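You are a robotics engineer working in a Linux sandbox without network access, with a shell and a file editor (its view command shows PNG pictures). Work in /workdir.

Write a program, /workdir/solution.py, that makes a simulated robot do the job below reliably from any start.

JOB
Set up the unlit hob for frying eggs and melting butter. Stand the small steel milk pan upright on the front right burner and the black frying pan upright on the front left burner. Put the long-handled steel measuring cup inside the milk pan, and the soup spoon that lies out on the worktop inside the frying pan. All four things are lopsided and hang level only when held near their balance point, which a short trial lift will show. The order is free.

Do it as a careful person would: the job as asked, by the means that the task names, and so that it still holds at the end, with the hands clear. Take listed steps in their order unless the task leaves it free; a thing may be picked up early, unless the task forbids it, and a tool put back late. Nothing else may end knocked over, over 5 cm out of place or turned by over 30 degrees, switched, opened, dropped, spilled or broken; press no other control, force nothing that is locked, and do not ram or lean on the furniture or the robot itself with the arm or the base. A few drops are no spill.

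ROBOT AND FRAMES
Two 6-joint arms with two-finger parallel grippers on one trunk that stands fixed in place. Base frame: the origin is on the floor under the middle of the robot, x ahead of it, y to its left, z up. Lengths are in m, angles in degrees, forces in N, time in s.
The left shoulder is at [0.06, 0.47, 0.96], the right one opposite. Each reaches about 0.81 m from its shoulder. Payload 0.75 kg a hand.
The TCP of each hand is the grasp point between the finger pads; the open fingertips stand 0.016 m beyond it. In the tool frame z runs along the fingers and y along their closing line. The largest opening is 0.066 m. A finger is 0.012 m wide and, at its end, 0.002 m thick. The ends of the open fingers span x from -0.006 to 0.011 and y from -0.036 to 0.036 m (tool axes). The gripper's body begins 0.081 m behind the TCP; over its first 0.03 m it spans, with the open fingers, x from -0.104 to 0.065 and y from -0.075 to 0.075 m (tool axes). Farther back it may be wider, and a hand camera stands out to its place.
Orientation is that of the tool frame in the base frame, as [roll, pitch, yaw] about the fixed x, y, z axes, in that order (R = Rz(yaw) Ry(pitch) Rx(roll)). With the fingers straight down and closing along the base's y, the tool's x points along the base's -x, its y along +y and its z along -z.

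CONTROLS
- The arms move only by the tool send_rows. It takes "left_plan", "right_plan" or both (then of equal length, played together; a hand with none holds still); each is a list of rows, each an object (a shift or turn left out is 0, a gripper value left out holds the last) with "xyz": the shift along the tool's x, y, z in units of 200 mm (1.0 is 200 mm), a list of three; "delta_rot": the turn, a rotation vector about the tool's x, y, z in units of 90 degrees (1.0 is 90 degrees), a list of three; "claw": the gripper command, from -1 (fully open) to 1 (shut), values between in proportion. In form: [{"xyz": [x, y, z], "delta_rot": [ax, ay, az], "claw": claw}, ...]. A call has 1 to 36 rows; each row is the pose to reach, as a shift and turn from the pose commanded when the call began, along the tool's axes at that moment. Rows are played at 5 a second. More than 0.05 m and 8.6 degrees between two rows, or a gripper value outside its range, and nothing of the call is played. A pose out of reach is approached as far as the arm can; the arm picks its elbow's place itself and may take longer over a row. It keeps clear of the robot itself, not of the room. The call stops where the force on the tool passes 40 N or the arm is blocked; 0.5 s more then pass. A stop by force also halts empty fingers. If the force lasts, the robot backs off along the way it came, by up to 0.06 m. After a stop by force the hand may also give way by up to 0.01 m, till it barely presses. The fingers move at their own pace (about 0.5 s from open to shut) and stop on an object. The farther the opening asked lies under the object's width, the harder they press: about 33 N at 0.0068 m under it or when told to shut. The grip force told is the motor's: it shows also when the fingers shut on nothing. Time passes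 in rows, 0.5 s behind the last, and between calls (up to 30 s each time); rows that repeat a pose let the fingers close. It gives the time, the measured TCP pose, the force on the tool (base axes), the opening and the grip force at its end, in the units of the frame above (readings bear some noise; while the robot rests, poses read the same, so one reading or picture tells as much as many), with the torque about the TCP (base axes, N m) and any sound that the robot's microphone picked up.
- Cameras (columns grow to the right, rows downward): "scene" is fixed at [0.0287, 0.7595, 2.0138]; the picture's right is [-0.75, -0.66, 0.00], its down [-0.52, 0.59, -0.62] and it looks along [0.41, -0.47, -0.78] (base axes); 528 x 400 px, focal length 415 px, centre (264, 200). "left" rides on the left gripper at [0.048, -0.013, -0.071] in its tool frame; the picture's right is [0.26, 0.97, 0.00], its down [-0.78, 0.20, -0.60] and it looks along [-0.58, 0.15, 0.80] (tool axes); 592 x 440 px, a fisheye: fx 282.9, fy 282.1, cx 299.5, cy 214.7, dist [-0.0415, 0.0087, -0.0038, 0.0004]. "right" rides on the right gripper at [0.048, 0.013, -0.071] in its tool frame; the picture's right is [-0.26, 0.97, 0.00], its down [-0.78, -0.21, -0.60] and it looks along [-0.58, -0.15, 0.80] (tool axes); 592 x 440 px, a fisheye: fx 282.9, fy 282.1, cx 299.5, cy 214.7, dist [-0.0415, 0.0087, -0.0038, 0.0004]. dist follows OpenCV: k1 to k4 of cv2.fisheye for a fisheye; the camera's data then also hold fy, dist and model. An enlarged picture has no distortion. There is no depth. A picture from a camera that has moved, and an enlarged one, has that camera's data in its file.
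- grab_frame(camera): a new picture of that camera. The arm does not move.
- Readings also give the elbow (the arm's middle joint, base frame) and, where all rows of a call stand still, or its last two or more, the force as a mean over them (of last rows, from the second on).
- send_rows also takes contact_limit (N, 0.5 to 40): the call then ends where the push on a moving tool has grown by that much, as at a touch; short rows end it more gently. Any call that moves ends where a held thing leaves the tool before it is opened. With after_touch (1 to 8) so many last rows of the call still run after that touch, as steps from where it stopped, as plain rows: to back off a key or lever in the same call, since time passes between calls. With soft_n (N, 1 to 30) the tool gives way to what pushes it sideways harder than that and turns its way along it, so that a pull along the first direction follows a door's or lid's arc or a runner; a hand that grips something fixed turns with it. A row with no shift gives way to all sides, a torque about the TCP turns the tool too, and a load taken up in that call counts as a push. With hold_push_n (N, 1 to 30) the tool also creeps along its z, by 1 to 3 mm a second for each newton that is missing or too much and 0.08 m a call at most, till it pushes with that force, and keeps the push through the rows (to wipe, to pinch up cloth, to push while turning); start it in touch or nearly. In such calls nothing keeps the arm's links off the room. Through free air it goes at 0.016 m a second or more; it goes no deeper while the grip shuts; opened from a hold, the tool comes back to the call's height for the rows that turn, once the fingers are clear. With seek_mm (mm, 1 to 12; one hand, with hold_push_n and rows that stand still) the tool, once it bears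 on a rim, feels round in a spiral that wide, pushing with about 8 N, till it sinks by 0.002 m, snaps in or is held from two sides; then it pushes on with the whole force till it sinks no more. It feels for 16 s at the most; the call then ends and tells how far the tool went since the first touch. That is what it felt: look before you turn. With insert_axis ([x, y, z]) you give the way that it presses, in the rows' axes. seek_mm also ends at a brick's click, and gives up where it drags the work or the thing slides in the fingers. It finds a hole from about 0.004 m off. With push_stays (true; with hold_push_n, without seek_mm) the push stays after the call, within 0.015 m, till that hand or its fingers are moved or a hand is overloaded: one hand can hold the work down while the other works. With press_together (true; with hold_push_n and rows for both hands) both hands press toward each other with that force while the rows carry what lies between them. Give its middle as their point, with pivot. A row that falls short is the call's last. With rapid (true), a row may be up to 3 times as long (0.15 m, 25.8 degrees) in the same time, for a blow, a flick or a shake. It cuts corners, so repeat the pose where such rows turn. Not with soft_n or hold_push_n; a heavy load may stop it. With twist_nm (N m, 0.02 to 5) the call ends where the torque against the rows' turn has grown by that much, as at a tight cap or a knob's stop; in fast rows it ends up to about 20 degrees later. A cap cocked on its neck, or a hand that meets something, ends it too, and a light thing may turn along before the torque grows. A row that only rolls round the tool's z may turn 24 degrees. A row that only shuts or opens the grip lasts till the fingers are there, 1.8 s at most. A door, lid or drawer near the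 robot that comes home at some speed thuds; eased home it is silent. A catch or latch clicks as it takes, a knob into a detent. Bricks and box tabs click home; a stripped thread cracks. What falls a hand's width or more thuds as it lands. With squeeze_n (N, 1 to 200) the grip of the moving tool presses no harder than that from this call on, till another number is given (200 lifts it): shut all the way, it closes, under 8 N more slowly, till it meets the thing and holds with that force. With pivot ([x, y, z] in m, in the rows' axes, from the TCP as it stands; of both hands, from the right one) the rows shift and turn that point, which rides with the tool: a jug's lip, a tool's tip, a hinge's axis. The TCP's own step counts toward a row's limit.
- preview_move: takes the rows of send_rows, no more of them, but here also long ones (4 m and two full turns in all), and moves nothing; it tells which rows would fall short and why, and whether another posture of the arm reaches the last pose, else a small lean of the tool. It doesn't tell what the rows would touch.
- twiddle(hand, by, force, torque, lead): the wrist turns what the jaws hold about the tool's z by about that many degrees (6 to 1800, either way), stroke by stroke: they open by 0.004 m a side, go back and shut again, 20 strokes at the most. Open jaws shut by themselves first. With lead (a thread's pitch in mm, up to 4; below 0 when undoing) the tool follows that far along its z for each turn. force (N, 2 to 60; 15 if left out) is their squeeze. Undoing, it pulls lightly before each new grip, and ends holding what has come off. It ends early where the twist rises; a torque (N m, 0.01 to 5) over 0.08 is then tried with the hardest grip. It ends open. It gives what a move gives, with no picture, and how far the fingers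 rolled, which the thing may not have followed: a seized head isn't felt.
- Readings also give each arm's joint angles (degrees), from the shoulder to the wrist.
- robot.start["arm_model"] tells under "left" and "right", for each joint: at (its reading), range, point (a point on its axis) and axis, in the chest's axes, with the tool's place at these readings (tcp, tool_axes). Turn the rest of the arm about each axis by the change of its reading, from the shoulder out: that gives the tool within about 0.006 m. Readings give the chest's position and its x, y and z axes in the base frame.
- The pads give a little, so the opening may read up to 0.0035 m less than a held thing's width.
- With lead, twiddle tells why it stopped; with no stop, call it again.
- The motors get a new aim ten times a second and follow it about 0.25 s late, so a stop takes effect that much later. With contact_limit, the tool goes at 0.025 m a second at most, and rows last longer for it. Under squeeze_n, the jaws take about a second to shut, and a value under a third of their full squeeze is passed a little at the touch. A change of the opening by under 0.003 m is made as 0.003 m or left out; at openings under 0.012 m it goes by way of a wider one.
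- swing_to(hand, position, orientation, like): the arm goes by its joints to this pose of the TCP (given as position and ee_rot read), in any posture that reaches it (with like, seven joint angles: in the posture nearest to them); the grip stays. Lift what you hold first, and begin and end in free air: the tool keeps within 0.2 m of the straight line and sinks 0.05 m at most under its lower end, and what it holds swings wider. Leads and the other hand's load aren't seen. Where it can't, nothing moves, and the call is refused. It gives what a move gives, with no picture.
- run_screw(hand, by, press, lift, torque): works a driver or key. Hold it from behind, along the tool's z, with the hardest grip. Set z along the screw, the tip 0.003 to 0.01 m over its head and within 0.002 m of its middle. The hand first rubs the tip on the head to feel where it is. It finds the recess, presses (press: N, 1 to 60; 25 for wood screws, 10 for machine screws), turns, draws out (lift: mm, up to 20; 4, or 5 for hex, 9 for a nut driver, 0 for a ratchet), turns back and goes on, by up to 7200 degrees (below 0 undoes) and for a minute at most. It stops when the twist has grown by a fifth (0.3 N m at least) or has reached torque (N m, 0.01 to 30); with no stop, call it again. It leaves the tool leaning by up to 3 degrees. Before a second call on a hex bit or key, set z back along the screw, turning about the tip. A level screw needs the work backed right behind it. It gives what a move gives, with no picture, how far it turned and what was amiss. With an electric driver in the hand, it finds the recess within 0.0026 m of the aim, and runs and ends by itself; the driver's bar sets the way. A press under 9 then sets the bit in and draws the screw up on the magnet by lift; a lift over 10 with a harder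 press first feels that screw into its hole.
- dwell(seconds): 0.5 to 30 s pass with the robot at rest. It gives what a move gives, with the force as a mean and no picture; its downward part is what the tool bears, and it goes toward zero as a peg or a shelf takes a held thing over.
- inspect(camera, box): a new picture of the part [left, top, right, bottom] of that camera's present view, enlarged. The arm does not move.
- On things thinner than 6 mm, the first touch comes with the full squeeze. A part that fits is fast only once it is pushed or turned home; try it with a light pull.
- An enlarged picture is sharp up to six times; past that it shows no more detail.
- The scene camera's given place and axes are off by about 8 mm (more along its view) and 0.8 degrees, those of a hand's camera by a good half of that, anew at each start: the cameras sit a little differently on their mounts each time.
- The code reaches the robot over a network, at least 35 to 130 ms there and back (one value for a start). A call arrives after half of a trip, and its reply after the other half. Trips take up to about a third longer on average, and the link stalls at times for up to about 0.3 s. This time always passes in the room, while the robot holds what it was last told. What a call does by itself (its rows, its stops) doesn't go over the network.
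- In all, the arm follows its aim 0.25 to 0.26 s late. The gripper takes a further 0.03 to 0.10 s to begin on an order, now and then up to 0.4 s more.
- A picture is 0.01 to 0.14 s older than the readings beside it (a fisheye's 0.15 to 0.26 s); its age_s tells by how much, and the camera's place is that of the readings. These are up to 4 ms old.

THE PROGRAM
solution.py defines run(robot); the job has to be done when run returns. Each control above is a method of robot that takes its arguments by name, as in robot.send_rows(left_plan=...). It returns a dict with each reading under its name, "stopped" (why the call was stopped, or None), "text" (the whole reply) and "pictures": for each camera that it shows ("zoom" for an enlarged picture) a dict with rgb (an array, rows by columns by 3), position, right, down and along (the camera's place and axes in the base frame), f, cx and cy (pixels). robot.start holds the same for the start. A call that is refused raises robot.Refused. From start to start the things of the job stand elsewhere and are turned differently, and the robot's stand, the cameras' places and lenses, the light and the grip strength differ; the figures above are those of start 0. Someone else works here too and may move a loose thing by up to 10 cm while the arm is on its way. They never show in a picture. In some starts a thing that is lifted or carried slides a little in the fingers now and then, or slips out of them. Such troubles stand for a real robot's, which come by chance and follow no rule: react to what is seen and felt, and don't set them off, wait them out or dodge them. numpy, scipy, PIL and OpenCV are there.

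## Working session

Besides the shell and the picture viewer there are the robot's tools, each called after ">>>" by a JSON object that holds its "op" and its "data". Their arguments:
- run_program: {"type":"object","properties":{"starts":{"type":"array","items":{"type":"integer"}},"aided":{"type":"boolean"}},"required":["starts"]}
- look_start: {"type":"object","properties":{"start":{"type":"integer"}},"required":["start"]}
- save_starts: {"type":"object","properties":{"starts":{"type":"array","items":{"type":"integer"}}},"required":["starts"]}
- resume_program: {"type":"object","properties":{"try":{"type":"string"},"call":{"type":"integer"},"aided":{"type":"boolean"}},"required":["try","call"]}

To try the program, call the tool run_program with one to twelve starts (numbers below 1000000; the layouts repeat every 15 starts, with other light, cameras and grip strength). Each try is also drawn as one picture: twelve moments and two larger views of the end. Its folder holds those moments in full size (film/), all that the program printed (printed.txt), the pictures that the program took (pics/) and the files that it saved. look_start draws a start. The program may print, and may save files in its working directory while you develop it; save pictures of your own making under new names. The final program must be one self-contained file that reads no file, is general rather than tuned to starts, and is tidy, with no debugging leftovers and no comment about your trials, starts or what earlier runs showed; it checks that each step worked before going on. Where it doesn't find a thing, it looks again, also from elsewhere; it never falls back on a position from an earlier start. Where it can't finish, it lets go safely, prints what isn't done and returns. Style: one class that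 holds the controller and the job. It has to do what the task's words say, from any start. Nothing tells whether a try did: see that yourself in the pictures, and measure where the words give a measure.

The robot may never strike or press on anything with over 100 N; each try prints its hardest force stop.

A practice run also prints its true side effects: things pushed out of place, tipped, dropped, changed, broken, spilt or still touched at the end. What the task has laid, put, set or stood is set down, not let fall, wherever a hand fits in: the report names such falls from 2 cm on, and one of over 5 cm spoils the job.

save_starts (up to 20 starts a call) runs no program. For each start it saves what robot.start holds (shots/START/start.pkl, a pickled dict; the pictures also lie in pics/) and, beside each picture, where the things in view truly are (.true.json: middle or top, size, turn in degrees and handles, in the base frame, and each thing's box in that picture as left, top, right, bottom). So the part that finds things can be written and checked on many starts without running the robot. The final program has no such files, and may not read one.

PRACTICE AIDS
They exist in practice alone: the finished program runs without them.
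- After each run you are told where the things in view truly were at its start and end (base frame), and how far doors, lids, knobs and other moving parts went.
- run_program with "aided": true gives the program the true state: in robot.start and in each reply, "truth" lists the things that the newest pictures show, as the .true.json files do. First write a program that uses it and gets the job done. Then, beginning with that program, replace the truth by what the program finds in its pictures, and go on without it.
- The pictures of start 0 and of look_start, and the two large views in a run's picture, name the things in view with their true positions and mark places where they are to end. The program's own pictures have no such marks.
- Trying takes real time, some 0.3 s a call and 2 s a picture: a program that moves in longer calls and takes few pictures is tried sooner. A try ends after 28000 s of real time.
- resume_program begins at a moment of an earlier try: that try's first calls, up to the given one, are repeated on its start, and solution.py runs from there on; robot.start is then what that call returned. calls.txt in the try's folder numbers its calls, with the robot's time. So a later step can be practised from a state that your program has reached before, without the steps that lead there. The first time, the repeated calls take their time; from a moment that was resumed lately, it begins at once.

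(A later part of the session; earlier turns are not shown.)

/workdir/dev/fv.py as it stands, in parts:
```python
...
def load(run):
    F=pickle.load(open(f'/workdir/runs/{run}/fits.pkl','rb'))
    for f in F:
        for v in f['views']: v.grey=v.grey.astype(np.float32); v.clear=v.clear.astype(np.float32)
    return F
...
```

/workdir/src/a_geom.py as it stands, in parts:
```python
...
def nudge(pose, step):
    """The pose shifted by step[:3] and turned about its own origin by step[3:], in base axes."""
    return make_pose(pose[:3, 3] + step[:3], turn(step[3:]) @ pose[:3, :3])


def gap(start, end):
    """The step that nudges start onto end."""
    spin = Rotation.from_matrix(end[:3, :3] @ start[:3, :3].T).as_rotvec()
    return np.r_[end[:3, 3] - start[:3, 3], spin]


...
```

>>> {"op": "run_program", "data": {"starts": [15,16,19,20,21,23,24,25], "aided": true}}

```text
start 15: the program ran to its end; ended at 224 s after 205 calls; force stops 0; side effects: none; picture: runs/008_start15/film.png
truly, at the start (base frame, m): milk pan middle [0.443, -0.463, 0.959], turned -172.0 degrees; front right burner top [0.635, -0.21, 0.957], turned -90.0 degrees; frying pan middle [0.584, 0.501, 0.948], turned 178.0 degrees; front left burner top [0.635, 0.24, 0.957], turned -90.0 degrees; measuring cup middle [0.433, -0.644, 0.936], turned 177.0 degrees; soup spoon middle [0.598, 0.754, 0.919], turned -107.0 degrees; back left burner knob middle [0.498, 0.081, 0.93], turned to 0.0 degrees (shut 0.0, open 180.0); front left burner knob middle [0.498, 0.147, 0.93], turned to 0.0 degrees (shut 0.0, open 180.0); front right burner knob middle [0.498, -0.117, 0.93], turned to 0.0 degrees (shut 0.0, open 180.0); middle burner knob middle [0.498, 0.015, 0.93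], turned to 0.0 degrees (shut 0.0, open 180.0); back right burner knob middle [0.498, -0.051, 0.93], turned to 0.0 degrees (shut 0.0, open 180.0); oven function knob middle [0.366, 0.085, 0.812], turned to 0.0 degrees (shut 0.0, open 180.0); oven temperature knob middle [0.366, -0.105, 0.812], turned to 0.0 degrees (shut 0.0, open 290.0); front right burner cap middle [0.635, -0.21, 0.938], turned -90.0 degrees; front left burner cap middle [0.635, 0.24, 0.938], turned -90.0 degrees
truly, at the end (base frame, m): milk pan middle [0.56, -0.205, 1.006], turned 177.0 degrees; front right burner top [0.635, -0.21, 0.957], turned -90.0 degrees; frying pan middle [0.559, 0.243, 0.995], turned 179.0 degrees; front left burner top [0.635, 0.24, 0.957], turned -90.0 degrees; measuring cup middle [0.609, -0.237, 1.0], turned -138.0 degrees; soup spoon middle [0.637, 0.244, 0.971], turned 149.0 degrees; oven temperature knob middle [0.366, -0.105, 0.812], turned to 0.0 degrees (shut 0.0, open 290.0)
truly, parts that move: back left burner knob turns from 0 (shut) to 180 (open) degrees: 0 at the start, 0 to 0 on the way, 0 at the end; front left burner knob turns from 0 (shut) to 180 (open) degrees: 0 at the start, 0 to 0 on the way, 0 at the end; front right burner knob turns from 0 (shut) to 180 (open) degrees: 0 at the start, 0 to 0 on the way, 0 at the end; middle burner knob turns from 0 (shut) to 180 (open) degrees: 0 at the start, 0 to 0 on the way, 0 at the end; back right burner knob turns from 0 (shut) to 180 (open) degrees: 0 at the start, 0 to 0 on the way, 0 at the end; oven function knob turns from 0 (shut) to 180 (open) degrees: 0 at the start, 0 to 0 on the way, 0 at the end; oven temperature knob turns from 0 (shut) to 290 (open) degrees: 0 at the start, 0 to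 0 on the way, 0 at the end; kettle switch turns from 0 (shut) to 14 (open) degrees: 0 at the start, 0 to 0 on the way, 0 at the end
fail track milk pan t 130
fail reach milk pan t 130

start 16: the program ran to its end; ended at 200 s after 190 calls; force stops 0; side effects: none; picture: runs/008_start16/film.png
truly, at the start (base frame, m): milk pan middle [0.474, -0.535, 0.959], turned 152.0 degrees; front right burner top [0.587, -0.31, 0.957], turned -90.0 degrees; frying pan middle [0.55, 0.497, 0.948], turned 90.0 degrees; front left burner top [0.585, 0.14, 0.957], turned -90.0 degrees; measuring cup middle [0.399, -0.783, 0.936], turned 104.0 degrees; soup spoon middle [0.42, 0.6, 0.919], turned 0.0 degrees; back right burner knob middle [0.448, -0.151, 0.93], turned to 0.0 degrees (shut 0.0, open 180.0); front right burner knob middle [0.448, -0.217, 0.93], turned to 0.0 degrees (shut 0.0, open 180.0); middle burner knob middle [0.448, -0.085, 0.93], turned to 0.0 degrees (shut 0.0, open 180.0); front left burner knob middle [0.448, 0.047, 0.93], turned to 0.0 degrees (shut 0.0, open 180.0); back left burner knob middle [0.448, -0.019, 0.93], turned to 0.0 degrees (shut 0.0, open 180.0); oven temperature knob middle [0.316, -0.205, 0.812], turned to -0.0 degrees (shut 0.0, open 290.0); oven function knob middle [0.316, -0.015, 0.812], turned to 0.0 degrees (shut 0.0, open 180.0); front right burner cap middle [0.585, -0.31, 0.938], turned -90.0 degrees; front left burner cap middle [0.585, 0.14, 0.938], turned -90.0 degrees
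truly, at the end (base frame, m): milk pan middle [0.512, -0.307, 1.006], turned -180.0 degrees; front right burner top [0.587, -0.31, 0.957], turned -90.0 degrees; frying pan middle [0.584, 0.22, 0.995], turned 90.0 degrees; front left burner top [0.585, 0.14, 0.957], turned -90.0 degrees; measuring cup middle [0.569, -0.331, 0.999], turned -134.0 degrees; soup spoon middle [0.578, 0.144, 0.971], turned -30.0 degrees; oven temperature knob middle [0.316, -0.205, 0.812], turned to -0.0 degrees (shut 0.0, open 290.0); front right burner knob middle [0.448, -0.217, 0.93], turned to 0.0 degrees (shut 0.0, open 180.0); back right burner knob middle [0.448, -0.151, 0.93], turned to 0.0 degrees (shut 0.0, open 180.0); middle burner knob middle [0.448, -0.085, 0.93], turned to 0.0 degrees (shut 0.0, open 180.0)
truly, parts that move: back right burner knob turns from 0 (shut) to 180 (open) degrees: 0 at the start, 0 to 0 on the way, 0 at the end; front right burner knob turns from 0 (shut) to 180 (open) degrees: 0 at the start, 0 to 0 on the way, 0 at the end; middle burner knob turns from 0 (shut) to 180 (open) degrees: 0 at the start, 0 to 0 on the way, 0 at the end; front left burner knob turns from 0 (shut) to 180 (open) degrees: 0 at the start, 0 to 0 on the way, 0 at the end; back left burner knob turns from 0 (shut) to 180 (open) degrees: 0 at the start, 0 to 0 on the way, 0 at the end; oven temperature knob turns from 0 (shut) to 290 (open) degrees: -0 at the start, -0 to -0 on the way, -0 at the end; oven function knob turns from 0 (shut) to 180 (open) degrees: 0 at the start, 0 to 0 on the way, 0 at the end; built-in fridge door turns from 0 (shut) to 90 (open) degrees: 0 at the start, 0 to 0 on the way, 0 at the end

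start 19: the program ran to its end; ended at 200 s after 181 calls; force stops 0; side effects: none; picture: runs/008_start19/film.png
truly, at the start (base frame, m): milk pan middle [0.409, -0.476, 0.959], turned 3.0 degrees; front right burner top [0.535, -0.26, 0.957], turned -90.0 degrees; frying pan middle [0.528, 0.52, 0.948], turned 92.0 degrees; front left burner top [0.535, 0.19, 0.957], turned -90.0 degrees; measuring cup middle [0.346, -0.768, 0.936], turned -166.0 degrees; soup spoon middle [0.309, 0.73, 0.919], turned 110.0 degrees; front right burner knob middle [0.398, -0.167, 0.93], turned to 0.0 degrees (shut 0.0, open 180.0); back right burner knob middle [0.398, -0.101, 0.93], turned to 0.0 degrees (shut 0.0, open 180.0); front left burner knob middle [0.398, 0.097, 0.93], turned to 0.0 degrees (shut 0.0, open 180.0); back left burner knob middle [0.398, 0.031, 0.93], turned to 0.0 degrees (shut 0.0, open 180.0); middle burner knob middle [0.398, -0.035, 0.93], turned to 0.0 degrees (shut 0.0, open 180.0); front right burner cap middle [0.535, -0.26, 0.938], turned -90.0 degrees; oven temperature knob middle [0.266, -0.155, 0.812], turned to -0.0 degrees (shut 0.0, open 290.0); oven function knob middle [0.266, 0.035, 0.812], turned to -0.0 degrees (shut 0.0, open 180.0); front left burner cap middle [0.535, 0.19, 0.938], turned -90.0 degrees; right pan support middle [0.64, -0.258, 0.938], turned -90.0 degrees
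truly, at the end (base frame, m): milk pan middle [0.544, -0.334, 1.006], turned -80.0 degrees; front right burner top [0.535, -0.26, 0.957], turned -90.0 degrees; frying pan middle [0.534, 0.267, 0.995], turned 90.0 degrees; front left burner top [0.535, 0.19, 0.957], turned -90.0 degrees; measuring cup middle [0.503, -0.271, 0.999], turned -171.0 degrees; soup spoon middle [0.53, 0.19, 0.971], turned 120.0 degrees; oven temperature knob middle [0.266, -0.155, 0.812], turned to -0.0 degrees (shut 0.0, open 290.0); front right burner knob middle [0.398, -0.167, 0.93], turned to 0.0 degrees (shut 0.0, open 180.0); back right burner knob middle [0.398, -0.101, 0.93], turned to 0.0 degrees (shut 0.0, open 180.0); front left burner knob middle [0.398, 0.097, 0.93], turned to 0.0 degrees (shut 0.0, open 180.0); oven function knob middle [0.266, 0.035, 0.812], turned to -0.0 degrees (shut 0.0, open 180.0); middle burner knob middle [0.398, -0.035, 0.93], turned to 0.0 degrees (shut 0.0, open 180.0); back left burner knob middle [0.398, 0.031, 0.93], turned to 0.0 degrees (shut 0.0, open 180.0)
truly, parts that move: front right burner knob turns from 0 (shut) to 180 (open) degrees: 0 at the start, 0 to 0 on the way, 0 at the end; back right burner knob turns from 0 (shut) to 180 (open) degrees: 0 at the start, 0 to 0 on the way, 0 at the end; front left burner knob turns from 0 (shut) to 180 (open) degrees: 0 at the start, 0 to 0 on the way, 0 at the end; back left burner knob turns from 0 (shut) to 180 (open) degrees: 0 at the start, 0 to 0 on the way, 0 at the end; middle burner knob turns from 0 (shut) to 180 (open) degrees: 0 at the start, 0 to 0 on the way, 0 at the end; oven temperature knob turns from 0 (shut) to 290 (open) degrees: -0 at the start, -0 to -0 on the way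, -0 at the end; oven function knob turns from 0 (shut) to 180 (open) degrees: -0 at the start, -0 to -0 on the way, -0 at the end; kettle switch turns from 0 (shut) to 14 (open) degrees: -0 at the start, -0 to -0 on the way, -0 at the end

start 20: the program ran to its end; ended at 371 s after 324 calls; force stops 0; side effects: hob support left was pushed out of place; picture: runs/008_start20/film.png
truly, at the start (base frame, m): milk pan middle [0.448, -0.513, 0.959], turned -13.0 degrees; front right burner top [0.535, -0.26, 0.957], turned -90.0 degrees; frying pan middle [0.5, 0.547, 0.948], turned 90.0 degrees; front left burner top [0.535, 0.19, 0.957], turned -90.0 degrees; measuring cup middle [0.434, -0.747, 0.936], turned 12.0 degrees; soup spoon middle [0.341, 0.67, 0.919], turned -90.0 degrees; front left burner knob middle [0.398, 0.097, 0.93], turned to 0.0 degrees (shut 0.0, open 180.0); back left burner knob middle [0.398, 0.031, 0.93], turned to 0.0 degrees (shut 0.0, open 180.0); middle burner knob middle [0.398, -0.035, 0.93], turned to 0.0 degrees (shut 0.0, open 180.0); back right burner knob middle [0.398, -0.101, 0.93], turned to 0.0 degrees (shut 0.0, open 180.0); oven function knob middle [0.266, 0.035, 0.812], turned to 0.0 degrees (shut 0.0, open 180.0); front left burner cap middle [0.535, 0.19, 0.938], turned -90.0 degrees; front right burner knob middle [0.398, -0.167, 0.93], turned to 0.0 degrees (shut 0.0, open 180.0); oven temperature knob middle [0.266, -0.155, 0.812], turned to -0.0 degrees (shut 0.0, open 290.0); kettle switch middle [0.622, -0.683, 0.948], turned to -0.0 degrees (shut 0.0, open 14.0); left pan support middle [0.64, 0.188, 0.938], turned -90.0 degrees
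truly, at the end (base frame, m): milk pan middle [0.535, -0.334, 1.002], turned -91.0 degrees; front right burner top [0.535, -0.19, 0.957], turned -104.0 degrees; frying pan middle [0.55, 0.275, 0.994], turned 82.0 degrees; front left burner top [0.536, 0.263, 0.956], turned -102.0 degrees; measuring cup middle [0.564, -0.232, 0.997], turned 62.0 degrees; soup spoon middle [0.531, 0.193, 0.971], turned -68.0 degrees; oven temperature knob middle [0.266, -0.155, 0.812], turned to -0.0 degrees (shut 0.0, open 290.0); front right burner knob middle [0.398, -0.167, 0.93], turned to 0.0 degrees (shut 0.0, open 180.0); back right burner knob middle [0.398, -0.101, 0.93], turned to 0.0 degrees (shut 0.0, open 180.0); front left burner knob middle [0.398, 0.097, 0.93], turned to 0.0 degrees (shut 0.0, open 180.0); middle burner knob middle [0.398, -0.035, 0.93], turned to 0.0 degrees (shut 0.0, open 180.0); back left burner knob middle [0.398, 0.031, 0.93], turned to 0.0 degrees (shut 0.0, open 180.0)
truly, parts that move: front left burner knob turns from 0 (shut) to 180 (open) degrees: 0 at the start, 0 to 0 on the way, 0 at the end; back left burner knob turns from 0 (shut) to 180 (open) degrees: 0 at the start, 0 to 0 on the way, 0 at the end; middle burner knob turns from 0 (shut) to 180 (open) degrees: 0 at the start, 0 to 0 on the way, 0 at the end; back right burner knob turns from 0 (shut) to 180 (open) degrees: 0 at the start, 0 to 0 on the way, 0 at the end; oven function knob turns from 0 (shut) to 180 (open) degrees: 0 at the start, 0 to 0 on the way, 0 at the end; front right burner knob turns from 0 (shut) to 180 (open) degrees: 0 at the start, 0 to 0 on the way, 0 at the end; oven temperature knob turns from 0 (shut) to 290 (open) degrees: -0 at the start, -0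 to -0 on the way, -0 at the end; kettle switch turns from 0 (shut) to 14 (open) degrees: -0 at the start, -0 to -0 on the way, -0 at the end
STOP 142.5 stopped in row 24 (right hand): the held thing left the tool; the commanded pose is now the measured one
fail carry milk pan t 142
fail search milk pan t 154
fail search milk pan t 207
fail search milk pan t 215
fail search milk pan t 233
fail look_for milk pan t 233
fail search frying pan t 291
fail track soup spoon t 291
STOP 330.2 stopped in row 7 (left hand): the held thing left the tool; the commanded pose is now the measured one
fail carry frying pan t 330
fail track soup spoon t 356
fail reach soup spoon t 356

start 21: the program ran to its end; ended at 194 s after 179 calls; force stops 0; side effects: none; picture: runs/008_start21/film.png
truly, at the start (base frame, m): milk pan middle [0.407, -0.466, 0.959], turned -178.0 degrees; front right burner top [0.585, -0.21, 0.957], turned -90.0 degrees; frying pan middle [0.55, 0.597, 0.948], turned 90.0 degrees; front left burner top [0.585, 0.24, 0.957], turned -90.0 degrees; measuring cup middle [0.375, -0.674, 0.936], turned -170.0 degrees; soup spoon middle [0.339, 0.714, 0.919], turned 98.0 degrees; front right burner knob middle [0.448, -0.117, 0.93], turned to 0.0 degrees (shut 0.0, open 180.0); front left burner knob middle [0.448, 0.147, 0.93], turned to 0.0 degrees (shut 0.0, open 180.0); back right burner knob middle [0.448, -0.051, 0.93], turned to 0.0 degrees (shut 0.0, open 180.0); back left burner knob middle [0.448, 0.081, 0.93], turned to 0.0 degrees (shut 0.0, open 180.0); middle burner knob middle [0.448, 0.015, 0.93], turned to 0.0 degrees (shut 0.0, open 180.0); oven temperature knob middle [0.316, -0.105, 0.812], turned to 0.0 degrees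 (shut 0.0, open 290.0); oven function knob middle [0.316, 0.085, 0.812], turned to 0.0 degrees (shut 0.0, open 180.0); front right burner cap middle [0.585, -0.21, 0.938], turned -90.0 degrees; front left burner cap middle [0.585, 0.24, 0.938], turned -90.0 degrees
truly, at the end (base frame, m): milk pan middle [0.511, -0.21, 1.006], turned -180.0 degrees; frying pan middle [0.587, 0.312, 0.995], turned 89.0 degrees; front left burner top [0.585, 0.24, 0.957], turned -90.0 degrees; measuring cup middle [0.561, -0.234, 1.0], turned -134.0 degrees; soup spoon middle [0.576, 0.232, 0.971], turned -2.0 degrees; oven temperature knob middle [0.316, -0.105, 0.812], turned to 0.0 degrees (shut 0.0, open 290.0); front right burner knob middle [0.448, -0.117, 0.93], turned to 0.0 degrees (shut 0.0, open 180.0); front left burner knob middle [0.448, 0.147, 0.93], turned to 0.0 degrees (shut 0.0, open 180.0); back left burner knob middle [0.448, 0.081, 0.93], turned to 0.0 degrees (shut 0.0, open 180.0); back right burner knob middle [0.448, -0.051, 0.93], turned to 0.0 degrees (shut 0.0, open 180.0)
truly, parts that move: front right burner knob turns from 0 (shut) to 180 (open) degrees: 0 at the start, 0 to 0 on the way, 0 at the end; front left burner knob turns from 0 (shut) to 180 (open) degrees: 0 at the start, 0 to 0 on the way, 0 at the end; back right burner knob turns from 0 (shut) to 180 (open) degrees: 0 at the start, 0 to 0 on the way, 0 at the end; back left burner knob turns from 0 (shut) to 180 (open) degrees: 0 at the start, 0 to 0 on the way, 0 at the end; middle burner knob turns from 0 (shut) to 180 (open) degrees: 0 at the start, 0 to 0 on the way, 0 at the end; oven temperature knob turns from 0 (shut) to 290 (open) degrees: 0 at the start, 0 to 0 on the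 way, 0 at the end; oven function knob turns from 0 (shut) to 180 (open) degrees: 0 at the start, 0 to 0 on the way, 0 at the end; built-in fridge door turns from 0 (shut) to 90 (open) degrees: 0 at the start, 0 to 0 on the way, 0 at the end

start 23: the program ran to its end; ended at 796 s after 675 calls; force stops 0; side effects: none; picture: runs/008_start23/film.png
truly, at the start (base frame, m): milk pan middle [0.389, -0.55, 0.959], turned -177.0 degrees; front right burner top [0.535, -0.31, 0.957], turned -90.0 degrees; frying pan middle [0.436, 0.404, 0.948], turned 175.0 degrees; front left burner top [0.535, 0.14, 0.957], turned -90.0 degrees; measuring cup middle [0.367, -0.718, 0.936], turned -166.0 degrees; soup spoon middle [0.37, 0.6, 0.919], turned 0.0 degrees; back right burner knob middle [0.398, -0.151, 0.93], turned to 0.0 degrees (shut 0.0, open 180.0); front right burner knob middle [0.398, -0.217, 0.93], turned to 0.0 degrees (shut 0.0, open 180.0); middle burner knob middle [0.398, -0.085, 0.93], turned to 0.0 degrees (shut 0.0, open 180.0); front left burner knob middle [0.398, 0.047, 0.93], turned to 0.0 degrees (shut 0.0, open 180.0); back left burner knob middle [0.398, -0.019, 0.93], turned to 0.0 degrees (shut 0.0, open 180.0); front left burner cap middle [0.535, 0.14, 0.938], turned -90.0 degrees; front right burner cap middle [0.535, -0.31, 0.938], turned -90.0 degrees; oven temperature knob middle [0.266, -0.205, 0.812], turned to -0.0 degrees (shut 0.0, open 290.0); oven function knob middle [0.266, -0.015, 0.812], turned to -0.0 degrees (shut 0.0, open 180.0); right pan support middle [0.64, -0.308, 0.938], turned -90.0 degrees
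truly, at the end (base frame, m): milk pan middle [0.451, -0.309, 1.006], turned -177.0 degrees; front right burner top [0.535, -0.31, 0.957], turned -90.0 degrees; frying pan middle [0.455, 0.146, 0.995], turned 179.0 degrees; front left burner top [0.535, 0.14, 0.957], turned -90.0 degrees; measuring cup middle [0.372, -0.696, 0.936], turned 167.0 degrees; soup spoon middle [0.535, 0.151, 0.971], turned 2.0 degrees; oven temperature knob middle [0.266, -0.205, 0.812], turned to -0.0 degrees (shut 0.0, open 290.0); front right burner knob middle [0.398, -0.217, 0.93], turned to 0.0 degrees (shut 0.0, open 180.0); back right burner knob middle [0.398, -0.151, 0.93], turned to 0.0 degrees (shut 0.0, open 180.0); middle burner knob middle [0.398, -0.085, 0.93], turned to 0.0 degrees (shut 0.0, open 180.0); front left burner knob middle [0.398, 0.047, 0.93], turned to 0.0 degrees (shut 0.0, open 180.0); back left burner knob middle [0.398, -0.019, 0.93], turned to 0.0 degrees (shut 0.0, open 180.0)
truly, parts that move: back right burner knob turns from 0 (shut) to 180 (open) degrees: 0 at the start, 0 to 0 on the way, 0 at the end; front right burner knob turns from 0 (shut) to 180 (open) degrees: 0 at the start, 0 to 0 on the way, 0 at the end; middle burner knob turns from 0 (shut) to 180 (open) degrees: 0 at the start, 0 to 0 on the way, 0 at the end; front left burner knob turns from 0 (shut) to 180 (open) degrees: 0 at the start, 0 to 0 on the way, 0 at the end; back left burner knob turns from 0 (shut) to 180 (open) degrees: 0 at the start, 0 to 0 on the way, 0 at the end; oven temperature knob turns from 0 (shut) to 290 (open) degrees: -0 at the start, -0 to -0 on the way, -0 at the end; oven function knob turns from 0 (shut) to 180 (open) degrees: -0 at the start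, -0 to -0 on the way, -0 at the end; built-in fridge door turns from 0 (shut) to 90 (open) degrees: 0 at the start, 0 to 0 on the way, 0 at the end
fail track soup spoon t 71
fail reach soup spoon t 71
fail lift soup spoon t 100
fail lift measuring cup t 211
fail lift measuring cup t 237
fail lift measuring cup t 262
fail lift measuring cup t 287
fail lift measuring cup t 314
fail lift measuring cup t 342
fail lift measuring cup t 367
fail lift measuring cup t 392
fail lift measuring cup t 418
fail lift measuring cup t 443
fail lift measuring cup t 470
fail lift measuring cup t 495
fail lift measuring cup t 520
fail lift measuring cup t 546
fail lift measuring cup t 575
fail lift measuring cup t 600
fail lift measuring cup t 627
fail lift measuring cup t 656
fail lift measuring cup t 681
fail lift measuring cup t 706
fail lift measuring cup t 735
fail lift measuring cup t 759
fail lift measuring cup t 787
Not done: measuring cup

start 24: the program ran to its end; ended at 208 s after 188 calls; force stops 0; side effects: none; picture: runs/008_start24/film.png
truly, at the start (base frame, m): milk pan middle [0.309, -0.407, 0.959], turned 95.0 degrees; front right burner top [0.535, -0.26, 0.957], turned -90.0 degrees; frying pan middle [0.5, 0.547, 0.948], turned 90.0 degrees; front left burner top [0.535, 0.19, 0.957], turned -90.0 degrees; measuring cup middle [0.328, -0.816, 0.936], turned -110.0 degrees; soup spoon middle [0.298, 0.609, 0.919], turned -79.0 degrees; back left burner knob middle [0.398, 0.031, 0.93], turned to 0.0 degrees (shut 0.0, open 180.0); front left burner knob middle [0.398, 0.097, 0.93], turned to 0.0 degrees (shut 0.0, open 180.0); front right burner knob middle [0.398, -0.167, 0.93], turned to 0.0 degrees (shut 0.0, open 180.0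); middle burner knob middle [0.398, -0.035, 0.93], turned to 0.0 degrees (shut 0.0, open 180.0); back right burner knob middle [0.398, -0.101, 0.93], turned to 0.0 degrees (shut 0.0, open 180.0); oven function knob middle [0.266, 0.035, 0.812], turned to -0.0 degrees (shut 0.0, open 180.0); oven temperature knob middle [0.266, -0.155, 0.812], turned to -0.0 degrees (shut 0.0, open 290.0); front left burner cap middle [0.535, 0.19, 0.938], turned -90.0 degrees; front right burner cap middle [0.535, -0.26, 0.938], turned -90.0 degrees; left pan support middle [0.64, 0.188, 0.938], turned -90.0 degrees
truly, at the end (base frame, m): milk pan middle [0.461, -0.255, 1.006], turned 180.0 degrees; frying pan middle [0.535, 0.268, 0.995], turned 89.0 degrees; front left burner top [0.535, 0.19, 0.957], turned -90.0 degrees; measuring cup middle [0.564, -0.277, 1.0], turned -46.0 degrees; soup spoon middle [0.53, 0.184, 0.971], turned -48.0 degrees; oven temperature knob middle [0.266, -0.155, 0.812], turned to -0.0 degrees (shut 0.0, open 290.0); front right burner knob middle [0.398, -0.167, 0.93], turned to 0.0 degrees (shut 0.0, open 180.0); front left burner knob middle [0.398, 0.097, 0.93], turned to 0.0 degrees (shut 0.0, open 180.0); back right burner knob middle [0.398, -0.101, 0.93], turned to 0.0 degrees (shut 0.0, open 180.0); back left burner knob middle [0.398, 0.031, 0.93], turned to 0.0 degrees (shut 0.0, open 180.0); middle burner knob middle [0.398, -0.035, 0.93], turned to 0.0 degrees (shut 0.0, open 180.0)
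truly, parts that move: back left burner knob turns from 0 (shut) to 180 (open) degrees: 0 at the start, 0 to 0 on the way, 0 at the end; front left burner knob turns from 0 (shut) to 180 (open) degrees: 0 at the start, 0 to 0 on the way, 0 at the end; front right burner knob turns from 0 (shut) to 180 (open) degrees: 0 at the start, 0 to 0 on the way, 0 at the end; middle burner knob turns from 0 (shut) to 180 (open) degrees: 0 at the start, 0 to 0 on the way, 0 at the end; back right burner knob turns from 0 (shut) to 180 (open) degrees: 0 at the start, 0 to 0 on the way, 0 at the end; oven function knob turns from 0 (shut) to 180 (open) degrees: -0 at the start, -0 to -0 on the way, -0 at the end; oven temperature knob turns from 0 (shut) to 290 (open) degrees: -0 at the start, -0 to -0 on the way, -0 at the end; built-in fridge door turns from 0 (shut) to 90 (open) degrees: 0 at the start, 0 to 0 on the way, 0 at the end

start 25: the program ran to its end; ended at 231 s after 197 calls; force stops 0; side effects: none; picture: runs/008_start25/film.png
truly, at the start (base frame, m): milk pan middle [0.473, -0.425, 0.959], turned 90.0 degrees; front right burner top [0.585, -0.26, 0.957], turned -90.0 degrees; frying pan middle [0.55, 0.547, 0.948], turned 90.0 degrees; front left burner top [0.585, 0.19, 0.957], turned -90.0 degrees; measuring cup middle [0.488, -0.706, 0.936], turned 108.0 degrees; soup spoon middle [0.356, 0.671, 0.919], turned 103.0 degrees; front left burner knob middle [0.448, 0.097, 0.93], turned to 0.0 degrees (shut 0.0, open 180.0); back left burner knob middle [0.448, 0.031, 0.93], turned to 0.0 degrees (shut 0.0, open 180.0); front right burner knob middle [0.448, -0.167, 0.93], turned to 0.0 degrees (shut 0.0, open 180.0); back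 right burner knob middle [0.448, -0.101, 0.93], turned to 0.0 degrees (shut 0.0, open 180.0); middle burner knob middle [0.448, -0.035, 0.93], turned to 0.0 degrees (shut 0.0, open 180.0); oven temperature knob middle [0.316, -0.155, 0.812], turned to -0.0 degrees (shut 0.0, open 290.0); oven function knob middle [0.316, 0.035, 0.812], turned to -0.0 degrees (shut 0.0, open 180.0); front left burner cap middle [0.585, 0.19, 0.938], turned -90.0 degrees; front right burner cap middle [0.585, -0.26, 0.938], turned -90.0 degrees
truly, at the end (base frame, m): milk pan middle [0.583, -0.184, 1.006], turned 93.0 degrees; front right burner top [0.585, -0.26, 0.957], turned -90.0 degrees; frying pan middle [0.587, 0.266, 0.995], turned 88.0 degrees; front left burner top [0.585, 0.19, 0.957], turned -90.0 degrees; measuring cup middle [0.551, -0.264, 1.0], turned -178.0 degrees; soup spoon middle [0.584, 0.189, 0.971], turned -33.0 degrees; oven temperature knob middle [0.316, -0.155, 0.812], turned to -0.0 degrees (shut 0.0, open 290.0); front right burner knob middle [0.448, -0.167, 0.93], turned to 0.0 degrees (shut 0.0, open 180.0); front left burner knob middle [0.448, 0.097, 0.93], turned to 0.0 degrees (shut 0.0, open 180.0); back right burner knob middle [0.448, -0.101, 0.93], turned to 0.0 degrees (shut 0.0, open 180.0); middle burner knob middle [0.448, -0.035, 0.93], turned to 0.0 degrees (shut 0.0, open 180.0); back left burner knob middle [0.448, 0.031, 0.93], turned to 0.0 degrees (shut 0.0, open 180.0)
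truly, parts that move: front left burner knob turns from 0 (shut) to 180 (open) degrees: 0 at the start, 0 to 0 on the way, 0 at the end; back left burner knob turns from 0 (shut) to 180 (open) degrees: 0 at the start, 0 to 0 on the way, 0 at the end; front right burner knob turns from 0 (shut) to 180 (open) degrees: 0 at the start, 0 to 0 on the way, 0 at the end; back right burner knob turns from 0 (shut) to 180 (open) degrees: 0 at the start, 0 to 0 on the way, 0 at the end; middle burner knob turns from 0 (shut) to 180 (open) degrees: 0 at the start, 0 to 0 on the way, 0 at the end; oven temperature knob turns from 0 (shut) to 290 (open) degrees: -0 at the start, -0 to -0 on the way, -0 at the end; oven function knob turns from 0 (shut) to 180 (open) degrees: -0 at the start, -0 to -0 on the way, -0 at the end; built-in fridge door turns from 0 (shut) to 90 (open) degrees: 0 at the start, 0 to 0 on the way, 0 at the end
fail search milk pan t 171
```

```bash
cd /workdir && awk '/> try_to_place milk pan/{c++} c>=1' runs/008_start20/say.txt | sed -e 's/ cpu.*//' | cut -c1-210 | grep -v "    fix" | awk '/> lift milk/{p=1} p' | head -64
```

```text
 > lift milk pan
      grip 0 #114 t 134 at [0.4088, -0.5605, 0.9577] lag [0.1 0.6 -0.5 | -0.1 -0.4 0.6] F [3.3, -2.7, 10.6] open 0.0032
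      play 3 #115 t 136 at [0.408, -0.5618, 0.9681] lag [2.9 1.2 18.0 | -0.4 -2.9 0.2] F [-0.3, -1.0, -13.8] open 0.0030 
      play 1 #116 t 136 at [0.4089, -0.5622, 0.9761] lag [1.9 1.6 19.6 | -0.5 -3.2 0.2] F [1.1, -1.1, -13.5] open 0.0030 
  < measure_load milk pan ok [0.63] #118 err [-0.2, 1.2, 0.5] yaw -0.9 tilt 1.7/2 truth [0.447, -0.513, 0.977, -9.0, 0.923, 1.03]
  < lift milk pan ok [] #118 err [-0.2, 1.2, 0.5] yaw -0.9 tilt 1.7/2 truth [0.447, -0.513, 0.977, -9.0, 0.923, 1.03]
 > carry milk pan
      play 25 #119 t 142 at [0.4834, -0.3156, 1.0368] lag [0.0 0.0 0.0 | 0.0 0.0 0.0] F [10.0, 3.5, 5.8] open 0.0000 stopped in row 24 (right hand): the held thing left the tool; the commanded pose is now the m
  < carry milk pan FAIL [] #119 err [64.3, -104.4, 6.5] yaw 7.1 tilt 1.7/5 truth [0.384, -0.334, 0.971, -17.0, 0.908, 1.033]
  before opening milk pan [0.384, -0.334, 0.971] -17.0 tilt 5 #120 t 142 at [0.4834, -0.3156, 1.0368] lag [0.0 0.0 0.0 | 0.0 0.0 0.0] F [10.0, 3.5, 5.8] open 0.0000
  before opening measuring cup [0.434, -0.747, 0.936] 12.0 tilt 0 #120 t 142 at [0.4834, -0.3156, 1.0368] lag [0.0 0.0 0.0 | 0.0 0.0 0.0] F [10.0, 3.5, 5.8] open 0.0000
      grip 0.028 #121 t 144 at [0.4831, -0.3151, 1.0366] lag [0.3 -0.5 0.1 | -0.1 -0.1 0.0] F [1.8, 2.1, 1.5] open 0.0279
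      play 7 #122 t 146 at [0.4767, -0.3167, 1.1158] lag [2.4 2.0 -2.3 | -0.4 0.4 0.2] F [-18.3, -9.0, -13.7] open 0.0279 
  < try_to_place milk pan FAIL [] #122 err [146.8, 69.7, 71.5] yaw -72.1 tilt 2.7/5 truth [0.384, -0.334, 0.971, -17.0, 0.908, 1.033]
 > look_for milk pan
      grip 0.066 #123 t 148 at [0.4762, -0.3162, 1.1161] lag [2.9 1.5 -2.6 | -0.7 0.3 0.1] F [7.0, 3.2, 5.8] open 0.0659
      play 8 #124 t 150 at [0.4226, -0.3117, 1.1167] lag [-2.9 -0.7 5.4 | 0.3 -1.0 0.4] F [17.2, 7.0, 9.0] open 0.0659 
      play 12 #126 t 154 at [0.4505, -0.423, 1.1168] lag [-0.5 -0.5 5.1 | -0.1 -1.0 0.2] F [8.7, 2.6, 2.6] open 0.0659 
  < search milk pan FAIL [[0.27, 0.26, 0.22], [0.28, 0.28, 0.27]] #128 err [146.8, 69.7, 71.5] yaw -72.1 tilt 2.7/5 truth [0.384, -0.334, 0.971, -17.0, 0.908, 1.033]
      play 8 #129 t 158 at [0.3794, -0.4316, 1.1508] lag [-1.9 0.4 1.2 | -0.4 -0.6 -0.2] F [15.0, 1.3, 11.0] open 0.0659 
  < search milk pan ok [[0.45, 0.46, 0.42], [0.34, 0.31, 0.28]] #150 err [-8.8, 64.5, -12.0] yaw -3.9 tilt 0.0/5 truth [0.384, -0.334, 0.971, -17.0, 0.908, 1.033]
  < look_for milk pan ok [] #150 err [-8.8, 64.5, -12.0] yaw -3.9 tilt 0.0/5 truth [0.384, -0.334, 0.971, -17.0, 0.908, 1.033]
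 > try_to_place milk pan
PLAN milk pan r 0.067 az  -50 tilt  0 yaw  -21> -90 cost 0.49 strain 0.00 room 0.015 0.015 h 0.02
 > reach milk pan
      grip 0.028 #151 t 179 at [0.0859, -0.2031, 1.1339] lag [-0.1 -3.6 6.8 | 1.4 -0.1 0.1] F [2.4, 9.5, 4.8] open 0.0279
      play 6 #153 t 183 at [0.3284, -0.3886, 1.0359] lag [0.3 2.9 -1.4 | 0.4 -0.2 0.4] F [0.7, -0.8, 7.1] open 0.0279 
      play 2 #154 t 184 at [0.3292, -0.3857, 1.0236] lag [-0.2 2.8 -1.5 | 0.2 0.1 0.6] F [1.3, -0.9, 6.7] open 0.0279 
  < track milk pan ok [0.44] #156 err [-2.5, 62.0, -13.0] yaw -5.7 tilt 0.0/5 truth [0.384, -0.334, 0.971, -17.0, 0.908, 1.033]
      play 3 #157 t 185 at [0.3333, -0.3837, 0.9968] lag [-0.4 -0.0 -0.1 | 0.1 0.2 -0.3] F [1.6, 1.1, 6.7] open 0.0279 
      play 1 #158 t 186 at [0.3332, -0.3859, 0.9952] lag [0.4 -0.5 1.1 | 0.1 -0.0 -0.5] F [1.8, 1.5, 6.5] open 0.0279 
      play 3 #159 t 187 at [0.3338, -0.3872, 0.9698] lag [-0.8 -0.0 -1.1 | 0.2 -0.2 -0.4] F [1.1, -0.2, 7.1] open 0.0279 
  < track milk pan ok [0.45] #161 err [-2.2, 61.9, -12.5] yaw -5.3 tilt 0.0/5 truth [0.384, -0.334, 0.971, -17.0, 0.908, 1.033]
      play 2 #162 t 188 at [0.3345, -0.3869, 0.9557] lag [-0.7 0.1 -1.0 | 0.1 -0.2 0.1] F [1.9, -0.7, 6.9] open 0.0279 
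  < reach milk pan ok [] #162 err [-2.2, 61.9, -12.5] yaw -5.3 tilt 0.0/5 truth [0.384, -0.334, 0.971, -17.0, 0.908, 1.033]
 > lift milk pan
      grip 0 #163 t 190 at [0.3342, -0.3858, 0.9549] lag [-0.4 -1.0 -0.2 | 0.1 -0.2 0.0] F [-0.4, -0.4, 7.9] open 0.0032
      play 3 #164 t 191 at [0.3318, -0.3886, 0.9655] lag [3.3 1.9 15.0 | 1.1 -2.8 -0.2] F [1.2, 2.4, -13.7] open 0.0032 
      play 1 #165 t 192 at [0.3317, -0.3885, 0.9742] lag [3.4 1.8 15.7 | 1.0 -2.8 -0.2] F [1.2, 2.1, -13.7] open 0.0032 
  < measure_load milk pan ok [0.57] #167 err [1.2, 74.7, 1.8] yaw 0.1 tilt 4.5/4 truth [0.383, -0.341, 0.988, -16.0, 0.928, 1.047]
  < lift milk pan ok [] #167 err [1.2, 74.7, 1.8] yaw 0.1 tilt 4.5/4 truth [0.383, -0.341, 0.988, -16.0, 0.928, 1.047]
 > carry milk pan
      play 24 #168 t 197 at [0.4782, -0.3053, 1.0191] lag [1.6 2.6 10.0 | 0.6 -1.6 -0.2] F [-18.7, -6.8, -10.3] open 0.0034 
  < measure_load milk pan ok [0.45] #170 err [1.5, 73.1, 0.2] yaw 1.1 tilt 1.2/1 truth [0.527, -0.338, 1.03, -90.0, 0.977, 1.082]
      play 1 #171 t 198 at [0.4813, -0.3018, 1.0162] lag [2.8 2.7 10.3 | 0.3 -1.4 0.1] F [-19.6, -6.8, -11.1] open 0.0034 
  < carry milk pan ok [] #171 err [-0.5, 71.0, 3.2] yaw 2.1 tilt 1.2/1 truth [0.529, -0.336, 1.027, -91.0, 0.976, 1.078]
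 > set_down milk pan
      play 2 #172 t 199 at [0.483, -0.3006, 1.0073] lag [0.4 1.2 5.0 | 0.2 -0.8 0.4] F [1.9, 1.0, 2.2] open 0.0034 
      play 1 #173 t 200 at [0.4818, -0.3011, 0.9993] lag [1.2 1.2 5.0 | 0.2 -1.0 0.5] F [2.5, 1.0, 3.0] open 0.0034 
      play 1 #174 t 201 at [0.4825, -0.3007, 0.9954] lag [0.9 0.5 3.9 | 0.2 -0.8 0.4] F [4.1, 0.9, 6.4] open 0.0032 
      play 1 #175 t 202 at [0.4829, -0.3007, 0.9945] lag [0.4 -0.0 1.6 | 0.1 -0.6 0.4] F [8.2, 3.3, 13.1] open 0.0032 
      play 1 #176 t 202 at [0.4826, -0.3008, 0.994] lag [0.3 -0.4 -0.1 | 0.0 -0.4 -0.1] F [9.4, 4.1, 15.6] open 0.0032 
      play 1 #177 t 203 at [0.4821, -0.3002, 0.9931] lag [0.7 -1.5 -1.0 | -0.2 -0.2 -0.4] F [8.7, 3.1, 17.2] open 0.0032 
  < set_down milk pan ok [] #177 err [4.1, 71.0, -2.0] yaw 1.0 tilt 0.0/3 truth [0.528, -0.333, 1.008, -91.0, 0.953, 1.064]
  before opening milk pan [0.528, -0.333, 1.008] -91.0 tilt 3 #178 t 203 at [0.4821, -0.3002, 0.9931] lag [0.7 -1.5 -1.0 | -0.2 -0.2 -0.4] F [8.7, 3.1, 17.2] open 0.0032
  before opening measuring cup [0.434, -0.747, 0.936] 12.0 tilt 0 #178 t 203 at [0.4821, -0.3002, 0.9931] lag [0.7 -1.5 -1.0 | -0.2 -0.2 -0.4] F [8.7, 3.1, 17.2] open 0.0032
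      grip 0.028 #179 t 205 at [0.4824, -0.3007, 0.9932] lag [0.4 -1.0 -1.0 | -0.2 -0.1 -0.4] F [6.0, 1.4, 3.2] open 0.0281
      play 7 #180 t 207 at [0.4802, -0.3043, 1.0609] lag [2.5 -3.3 8.8 | 0.3 -0.9 -0.2] F [-17.0, -5.1, -10.1] open 0.0281 
  < search milk pan FAIL [[0.3, 0.23, 0.18], [0.3, 0.3, 0.19]] #182 err [-3.9, 73.0, 4.0] yaw 2.0 tilt 0.0/7 truth [0.536, -0.335, 1.002, -92.0, 0.941, 1.064]
  < try_to_place milk pan FAIL [] #182 err [-3.9, 73.0, 4.0] yaw 2.0 tilt 0.0/7 truth [0.536, -0.335, 1.002, -92.0, 0.941, 1.064]
 > look_for milk pan
      grip 0.066 #183 t 209 at [0.4801, -0.3049, 1.0619] lag [2.6 -2.7 7.9 | 0.4 -1.0 -0.3] F [-15.8, -5.3, -9.6] open 0.0659
      play 9 #184 t 212 at [0.4246, -0.3077, 1.1072] lag [-5.7 -1.8 14.7 | 0.9 -2.2 0.5] F [19.1, 8.0, 10.2] open 0.0659 
      play 12 #186 t 215 at [0.4551, -0.4193, 1.1105] lag [-5.2 -1.1 14.1 | 0.5 -2.0 0.0] F [19.4, 3.9, 10.3] open 0.0659 
```

View /workdir/runs/008_start20/film.png

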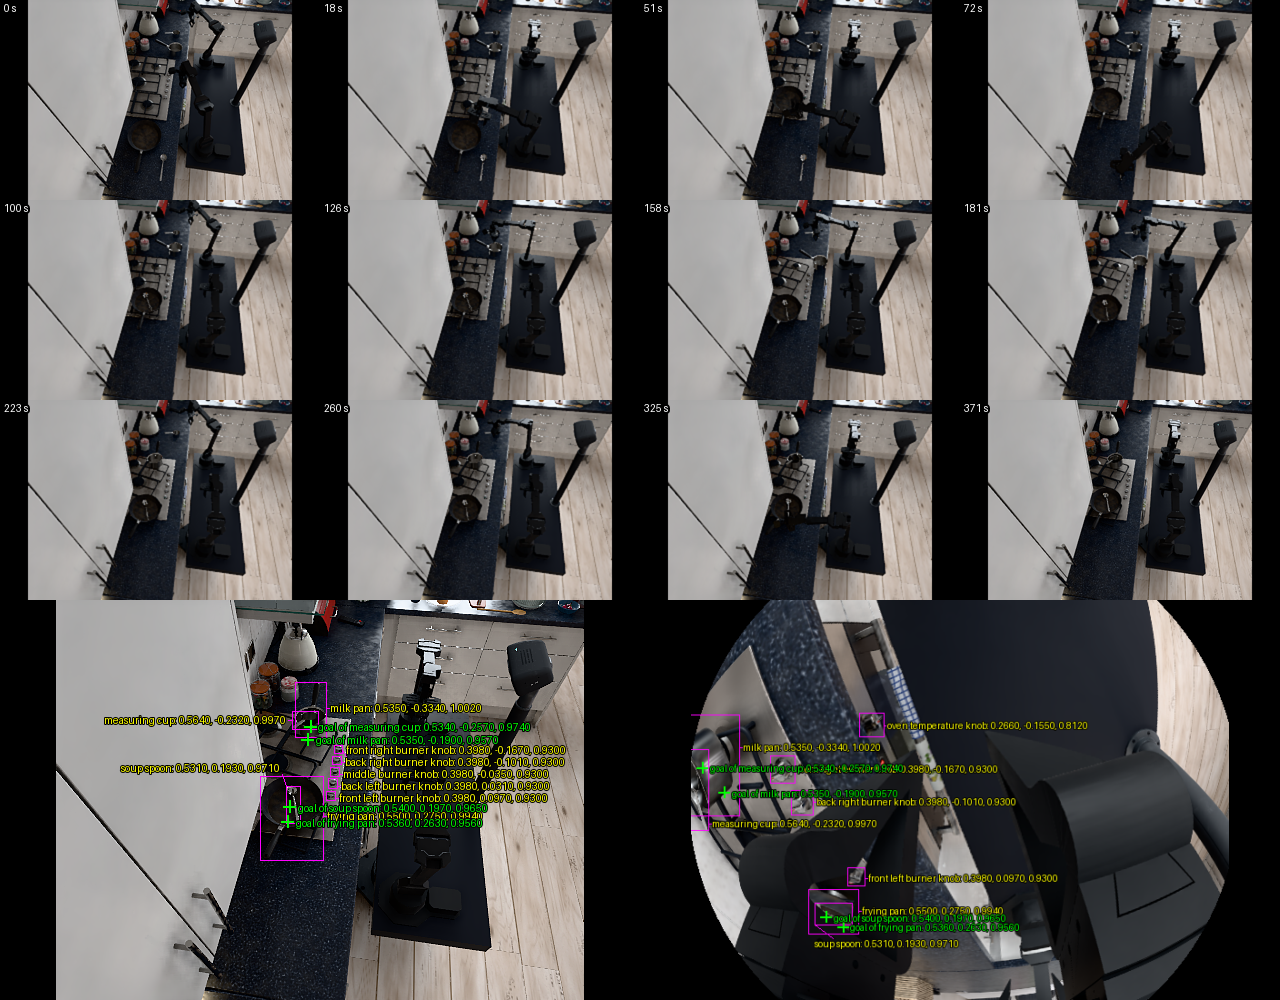

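```bash
cd /workdir && cat > dev/tr.py <<'E'
import sys,pickle
# truth trace of some things through a run: tr.py RUN name [from to]
log=pickle.load(open(f'/workdir/runs/{sys.argv[1]}/log.pkl','rb')); a,b=(int(x) for x in sys.argv[3:5]) if len(sys.argv)>3 else (0,9999)
last={}
for i,(n,k,r) in enumerate(log):
    for t in r.get('truth',[]) or []:
        if any(w in t['name'] for w in sys.argv[2].split(',')) and a<=i<=b:
            s='%s %s yaw %s tilt %s %s'%(t['name'],t.get('centre',t.get('top')),t.get('yaw'),t.get('tilt'),t.get('foot_top_z'))
            if last.get(t['name'])!=s: print(i,r.get('t'),s); last[t['name']]=s
E
python3 dev/tr.py 008_start20 "milk,support,burner cap" 110 170; python3 - <<'E'
import pickle
log=pickle.load(open('/workdir/runs/008_start20/log.pkl','rb'))
print(log[119][2]['text'][:900])
E
```

```text
110 131.9 milk pan [0.448, -0.513, 0.959] yaw -13.0 tilt 0 [0.91, 1.008]
110 131.9 front right burner cap [0.535, -0.26, 0.938] yaw -90.0 tilt 0 [0.934, 0.942]
110 131.9 right pan support [0.64, -0.258, 0.938] yaw -90.0 tilt 0 [0.919, 0.957]
114 134.5 milk pan [0.447, -0.512, 0.959] yaw -10.0 tilt 0 [0.91, 1.008]
115 135.7 milk pan [0.446, -0.513, 0.968] yaw -9.0 tilt 1 [0.916, 1.021]
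116 136.4 milk pan [0.447, -0.513, 0.976] yaw -9.0 tilt 2 [0.923, 1.029]
117 None milk pan [0.447, -0.513, 0.976] yaw -9.0 tilt 2 [0.923, 1.03]
118 None milk pan [0.447, -0.513, 0.977] yaw -9.0 tilt 2 [0.923, 1.03]
119 142.5 milk pan [0.384, -0.334, 0.971] yaw -17.0 tilt 5 [0.908, 1.033]
119 142.5 right pan support [0.637, -0.214, 0.938] yaw -104.0 tilt 0 [0.919, 0.957]
119 142.5 back right burner cap [0.75, -0.26, 0.938] yaw -90.0 tilt 0 [0.934, 0.942]
119 142.5 middle burner cap [0.66, -0.034, 0.938] yaw -90.0 tilt 0 [0.934, 0.942]
163 189.7 milk pan [0.385, -0.339, 0.971] yaw -16.0 tilt 5 [0.907, 1.034]
164 190.8 milk pan [0.383, -0.341, 0.979] yaw -16.0 tilt 4 [0.92, 1.038]
165 191.7 milk pan [0.383, -0.341, 0.988] yaw -16.0 tilt 4 [0.928, 1.047]
168 197.4 milk pan [0.527, -0.338, 1.03] yaw -90.0 tilt 1 [0.977, 1.082]
t: 142.5
left_position: [0.08, 0.1977, 1.1346]
left_ee_rot: [179.9, -1.2, 90.0]
left_contact_force: [1.3, -4.1, 5.0]
left_ft_torque: [0.45, 0.02, -0.01]
left_grip_width: 0.0378
left_gripper_force: 0.0
left_joint angles: [85.9, -14.0, 0.0, 90.7, -0.2, 104.6, -4.1]
left_elbow: [0.0589, 0.4851, 1.2661]
right_position: [0.4794, -0.3048, 1.0346]
right_ee_rot: [177.0, 0.0, 127.0]
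right_contact_force: [10.0, 3.5, 5.8]
right_ft_torque: [-0.06, 0.36, 0.03]
right_grip_width: 0.0
right_gripper_force: 21.7
right_joint angles: [21.1, 16.2, 0.0, 73.3, 0.8, 87.6, 74.1]
right_elbow: [0.191, -0.4191, 1.2311]
right joints allow a turn about the tool's z of: [100.0, -250.0]
chest position: [-0.0, 0.0001, 0.96]
chest axes: [[1.0, 0.0, 0.0], [0.0, 1.0, 0.0], [0.0, 0.0, 1.0]]
stopped in row 24 (right hand): the held thing left the tool; the commanded pose is now the measured one
```

```bash
cd /workdir && sed -n '116,124p' runs/008_start20/calls.txt | cut -c1-100; cat > dev/mkreplay.py <<'E'
# mkreplay.py RUN CALL STEP names : solution.py that replays one call in pieces, printing the truth
import sys,pickle
run,call,step,names=sys.argv[1],int(sys.argv[2]),int(sys.argv[3]),sys.argv[4].split(',')
log=pickle.load(open(f'/workdir/runs/{run}/log.pkl','rb')); n,k,r=log[call]; key=[x for x in k if x.endswith('_plan')][0]
open('/workdir/solution.py','w').write(open('/workdir/src/a_geom.py').read()+f'''
ROWS={k[key]!r}
def run(robot):
    P=[nudge(np.eye(4),np.r_[np.array(r['xyz'])*.2,np.array(r['delta_rot'])*np.pi/2]) for r in ROWS]; cur=np.eye(4); h={key[:-5]!r}
    for i in range(0,len(P),{step}):
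        b=P[i:i+{step}]; rows=[dict(xyz=(s[:3]/.2).tolist(),delta_rot=(s[3:]/(np.pi/2)).tolist()) for s in (gap(np.eye(4),np.linalg.inv(cur)@p) for p in b)]; cur=b[-1]
        r=robot.send_rows(**{{h+'_plan':rows}})
        print(i+len(b),np.round(r[h+'_position'],3).tolist(),r[h+'_grip_width'],r[h+'_contact_force'],[(t['centre'],t['yaw'],t['tilt'],t['foot_top_z'][0]) for t in r['truth'] if any(w in t['name'] for w in {names!r})],r['stopped'] or '')
        if r['stopped']: break
''')
E
python3 dev/mkreplay.py 008_start20 119 2 "milk pan"
```

```text
116 136.4 s send_rows
117 136.5 s grab_frame
118 136.6 s inspect
119 142.5 s send_rows
120 142.5 s inspect
121 143.9 s send_rows
122 145.9 s send_rows
123 147.9 s send_rows
124 150.1 s send_rows
```

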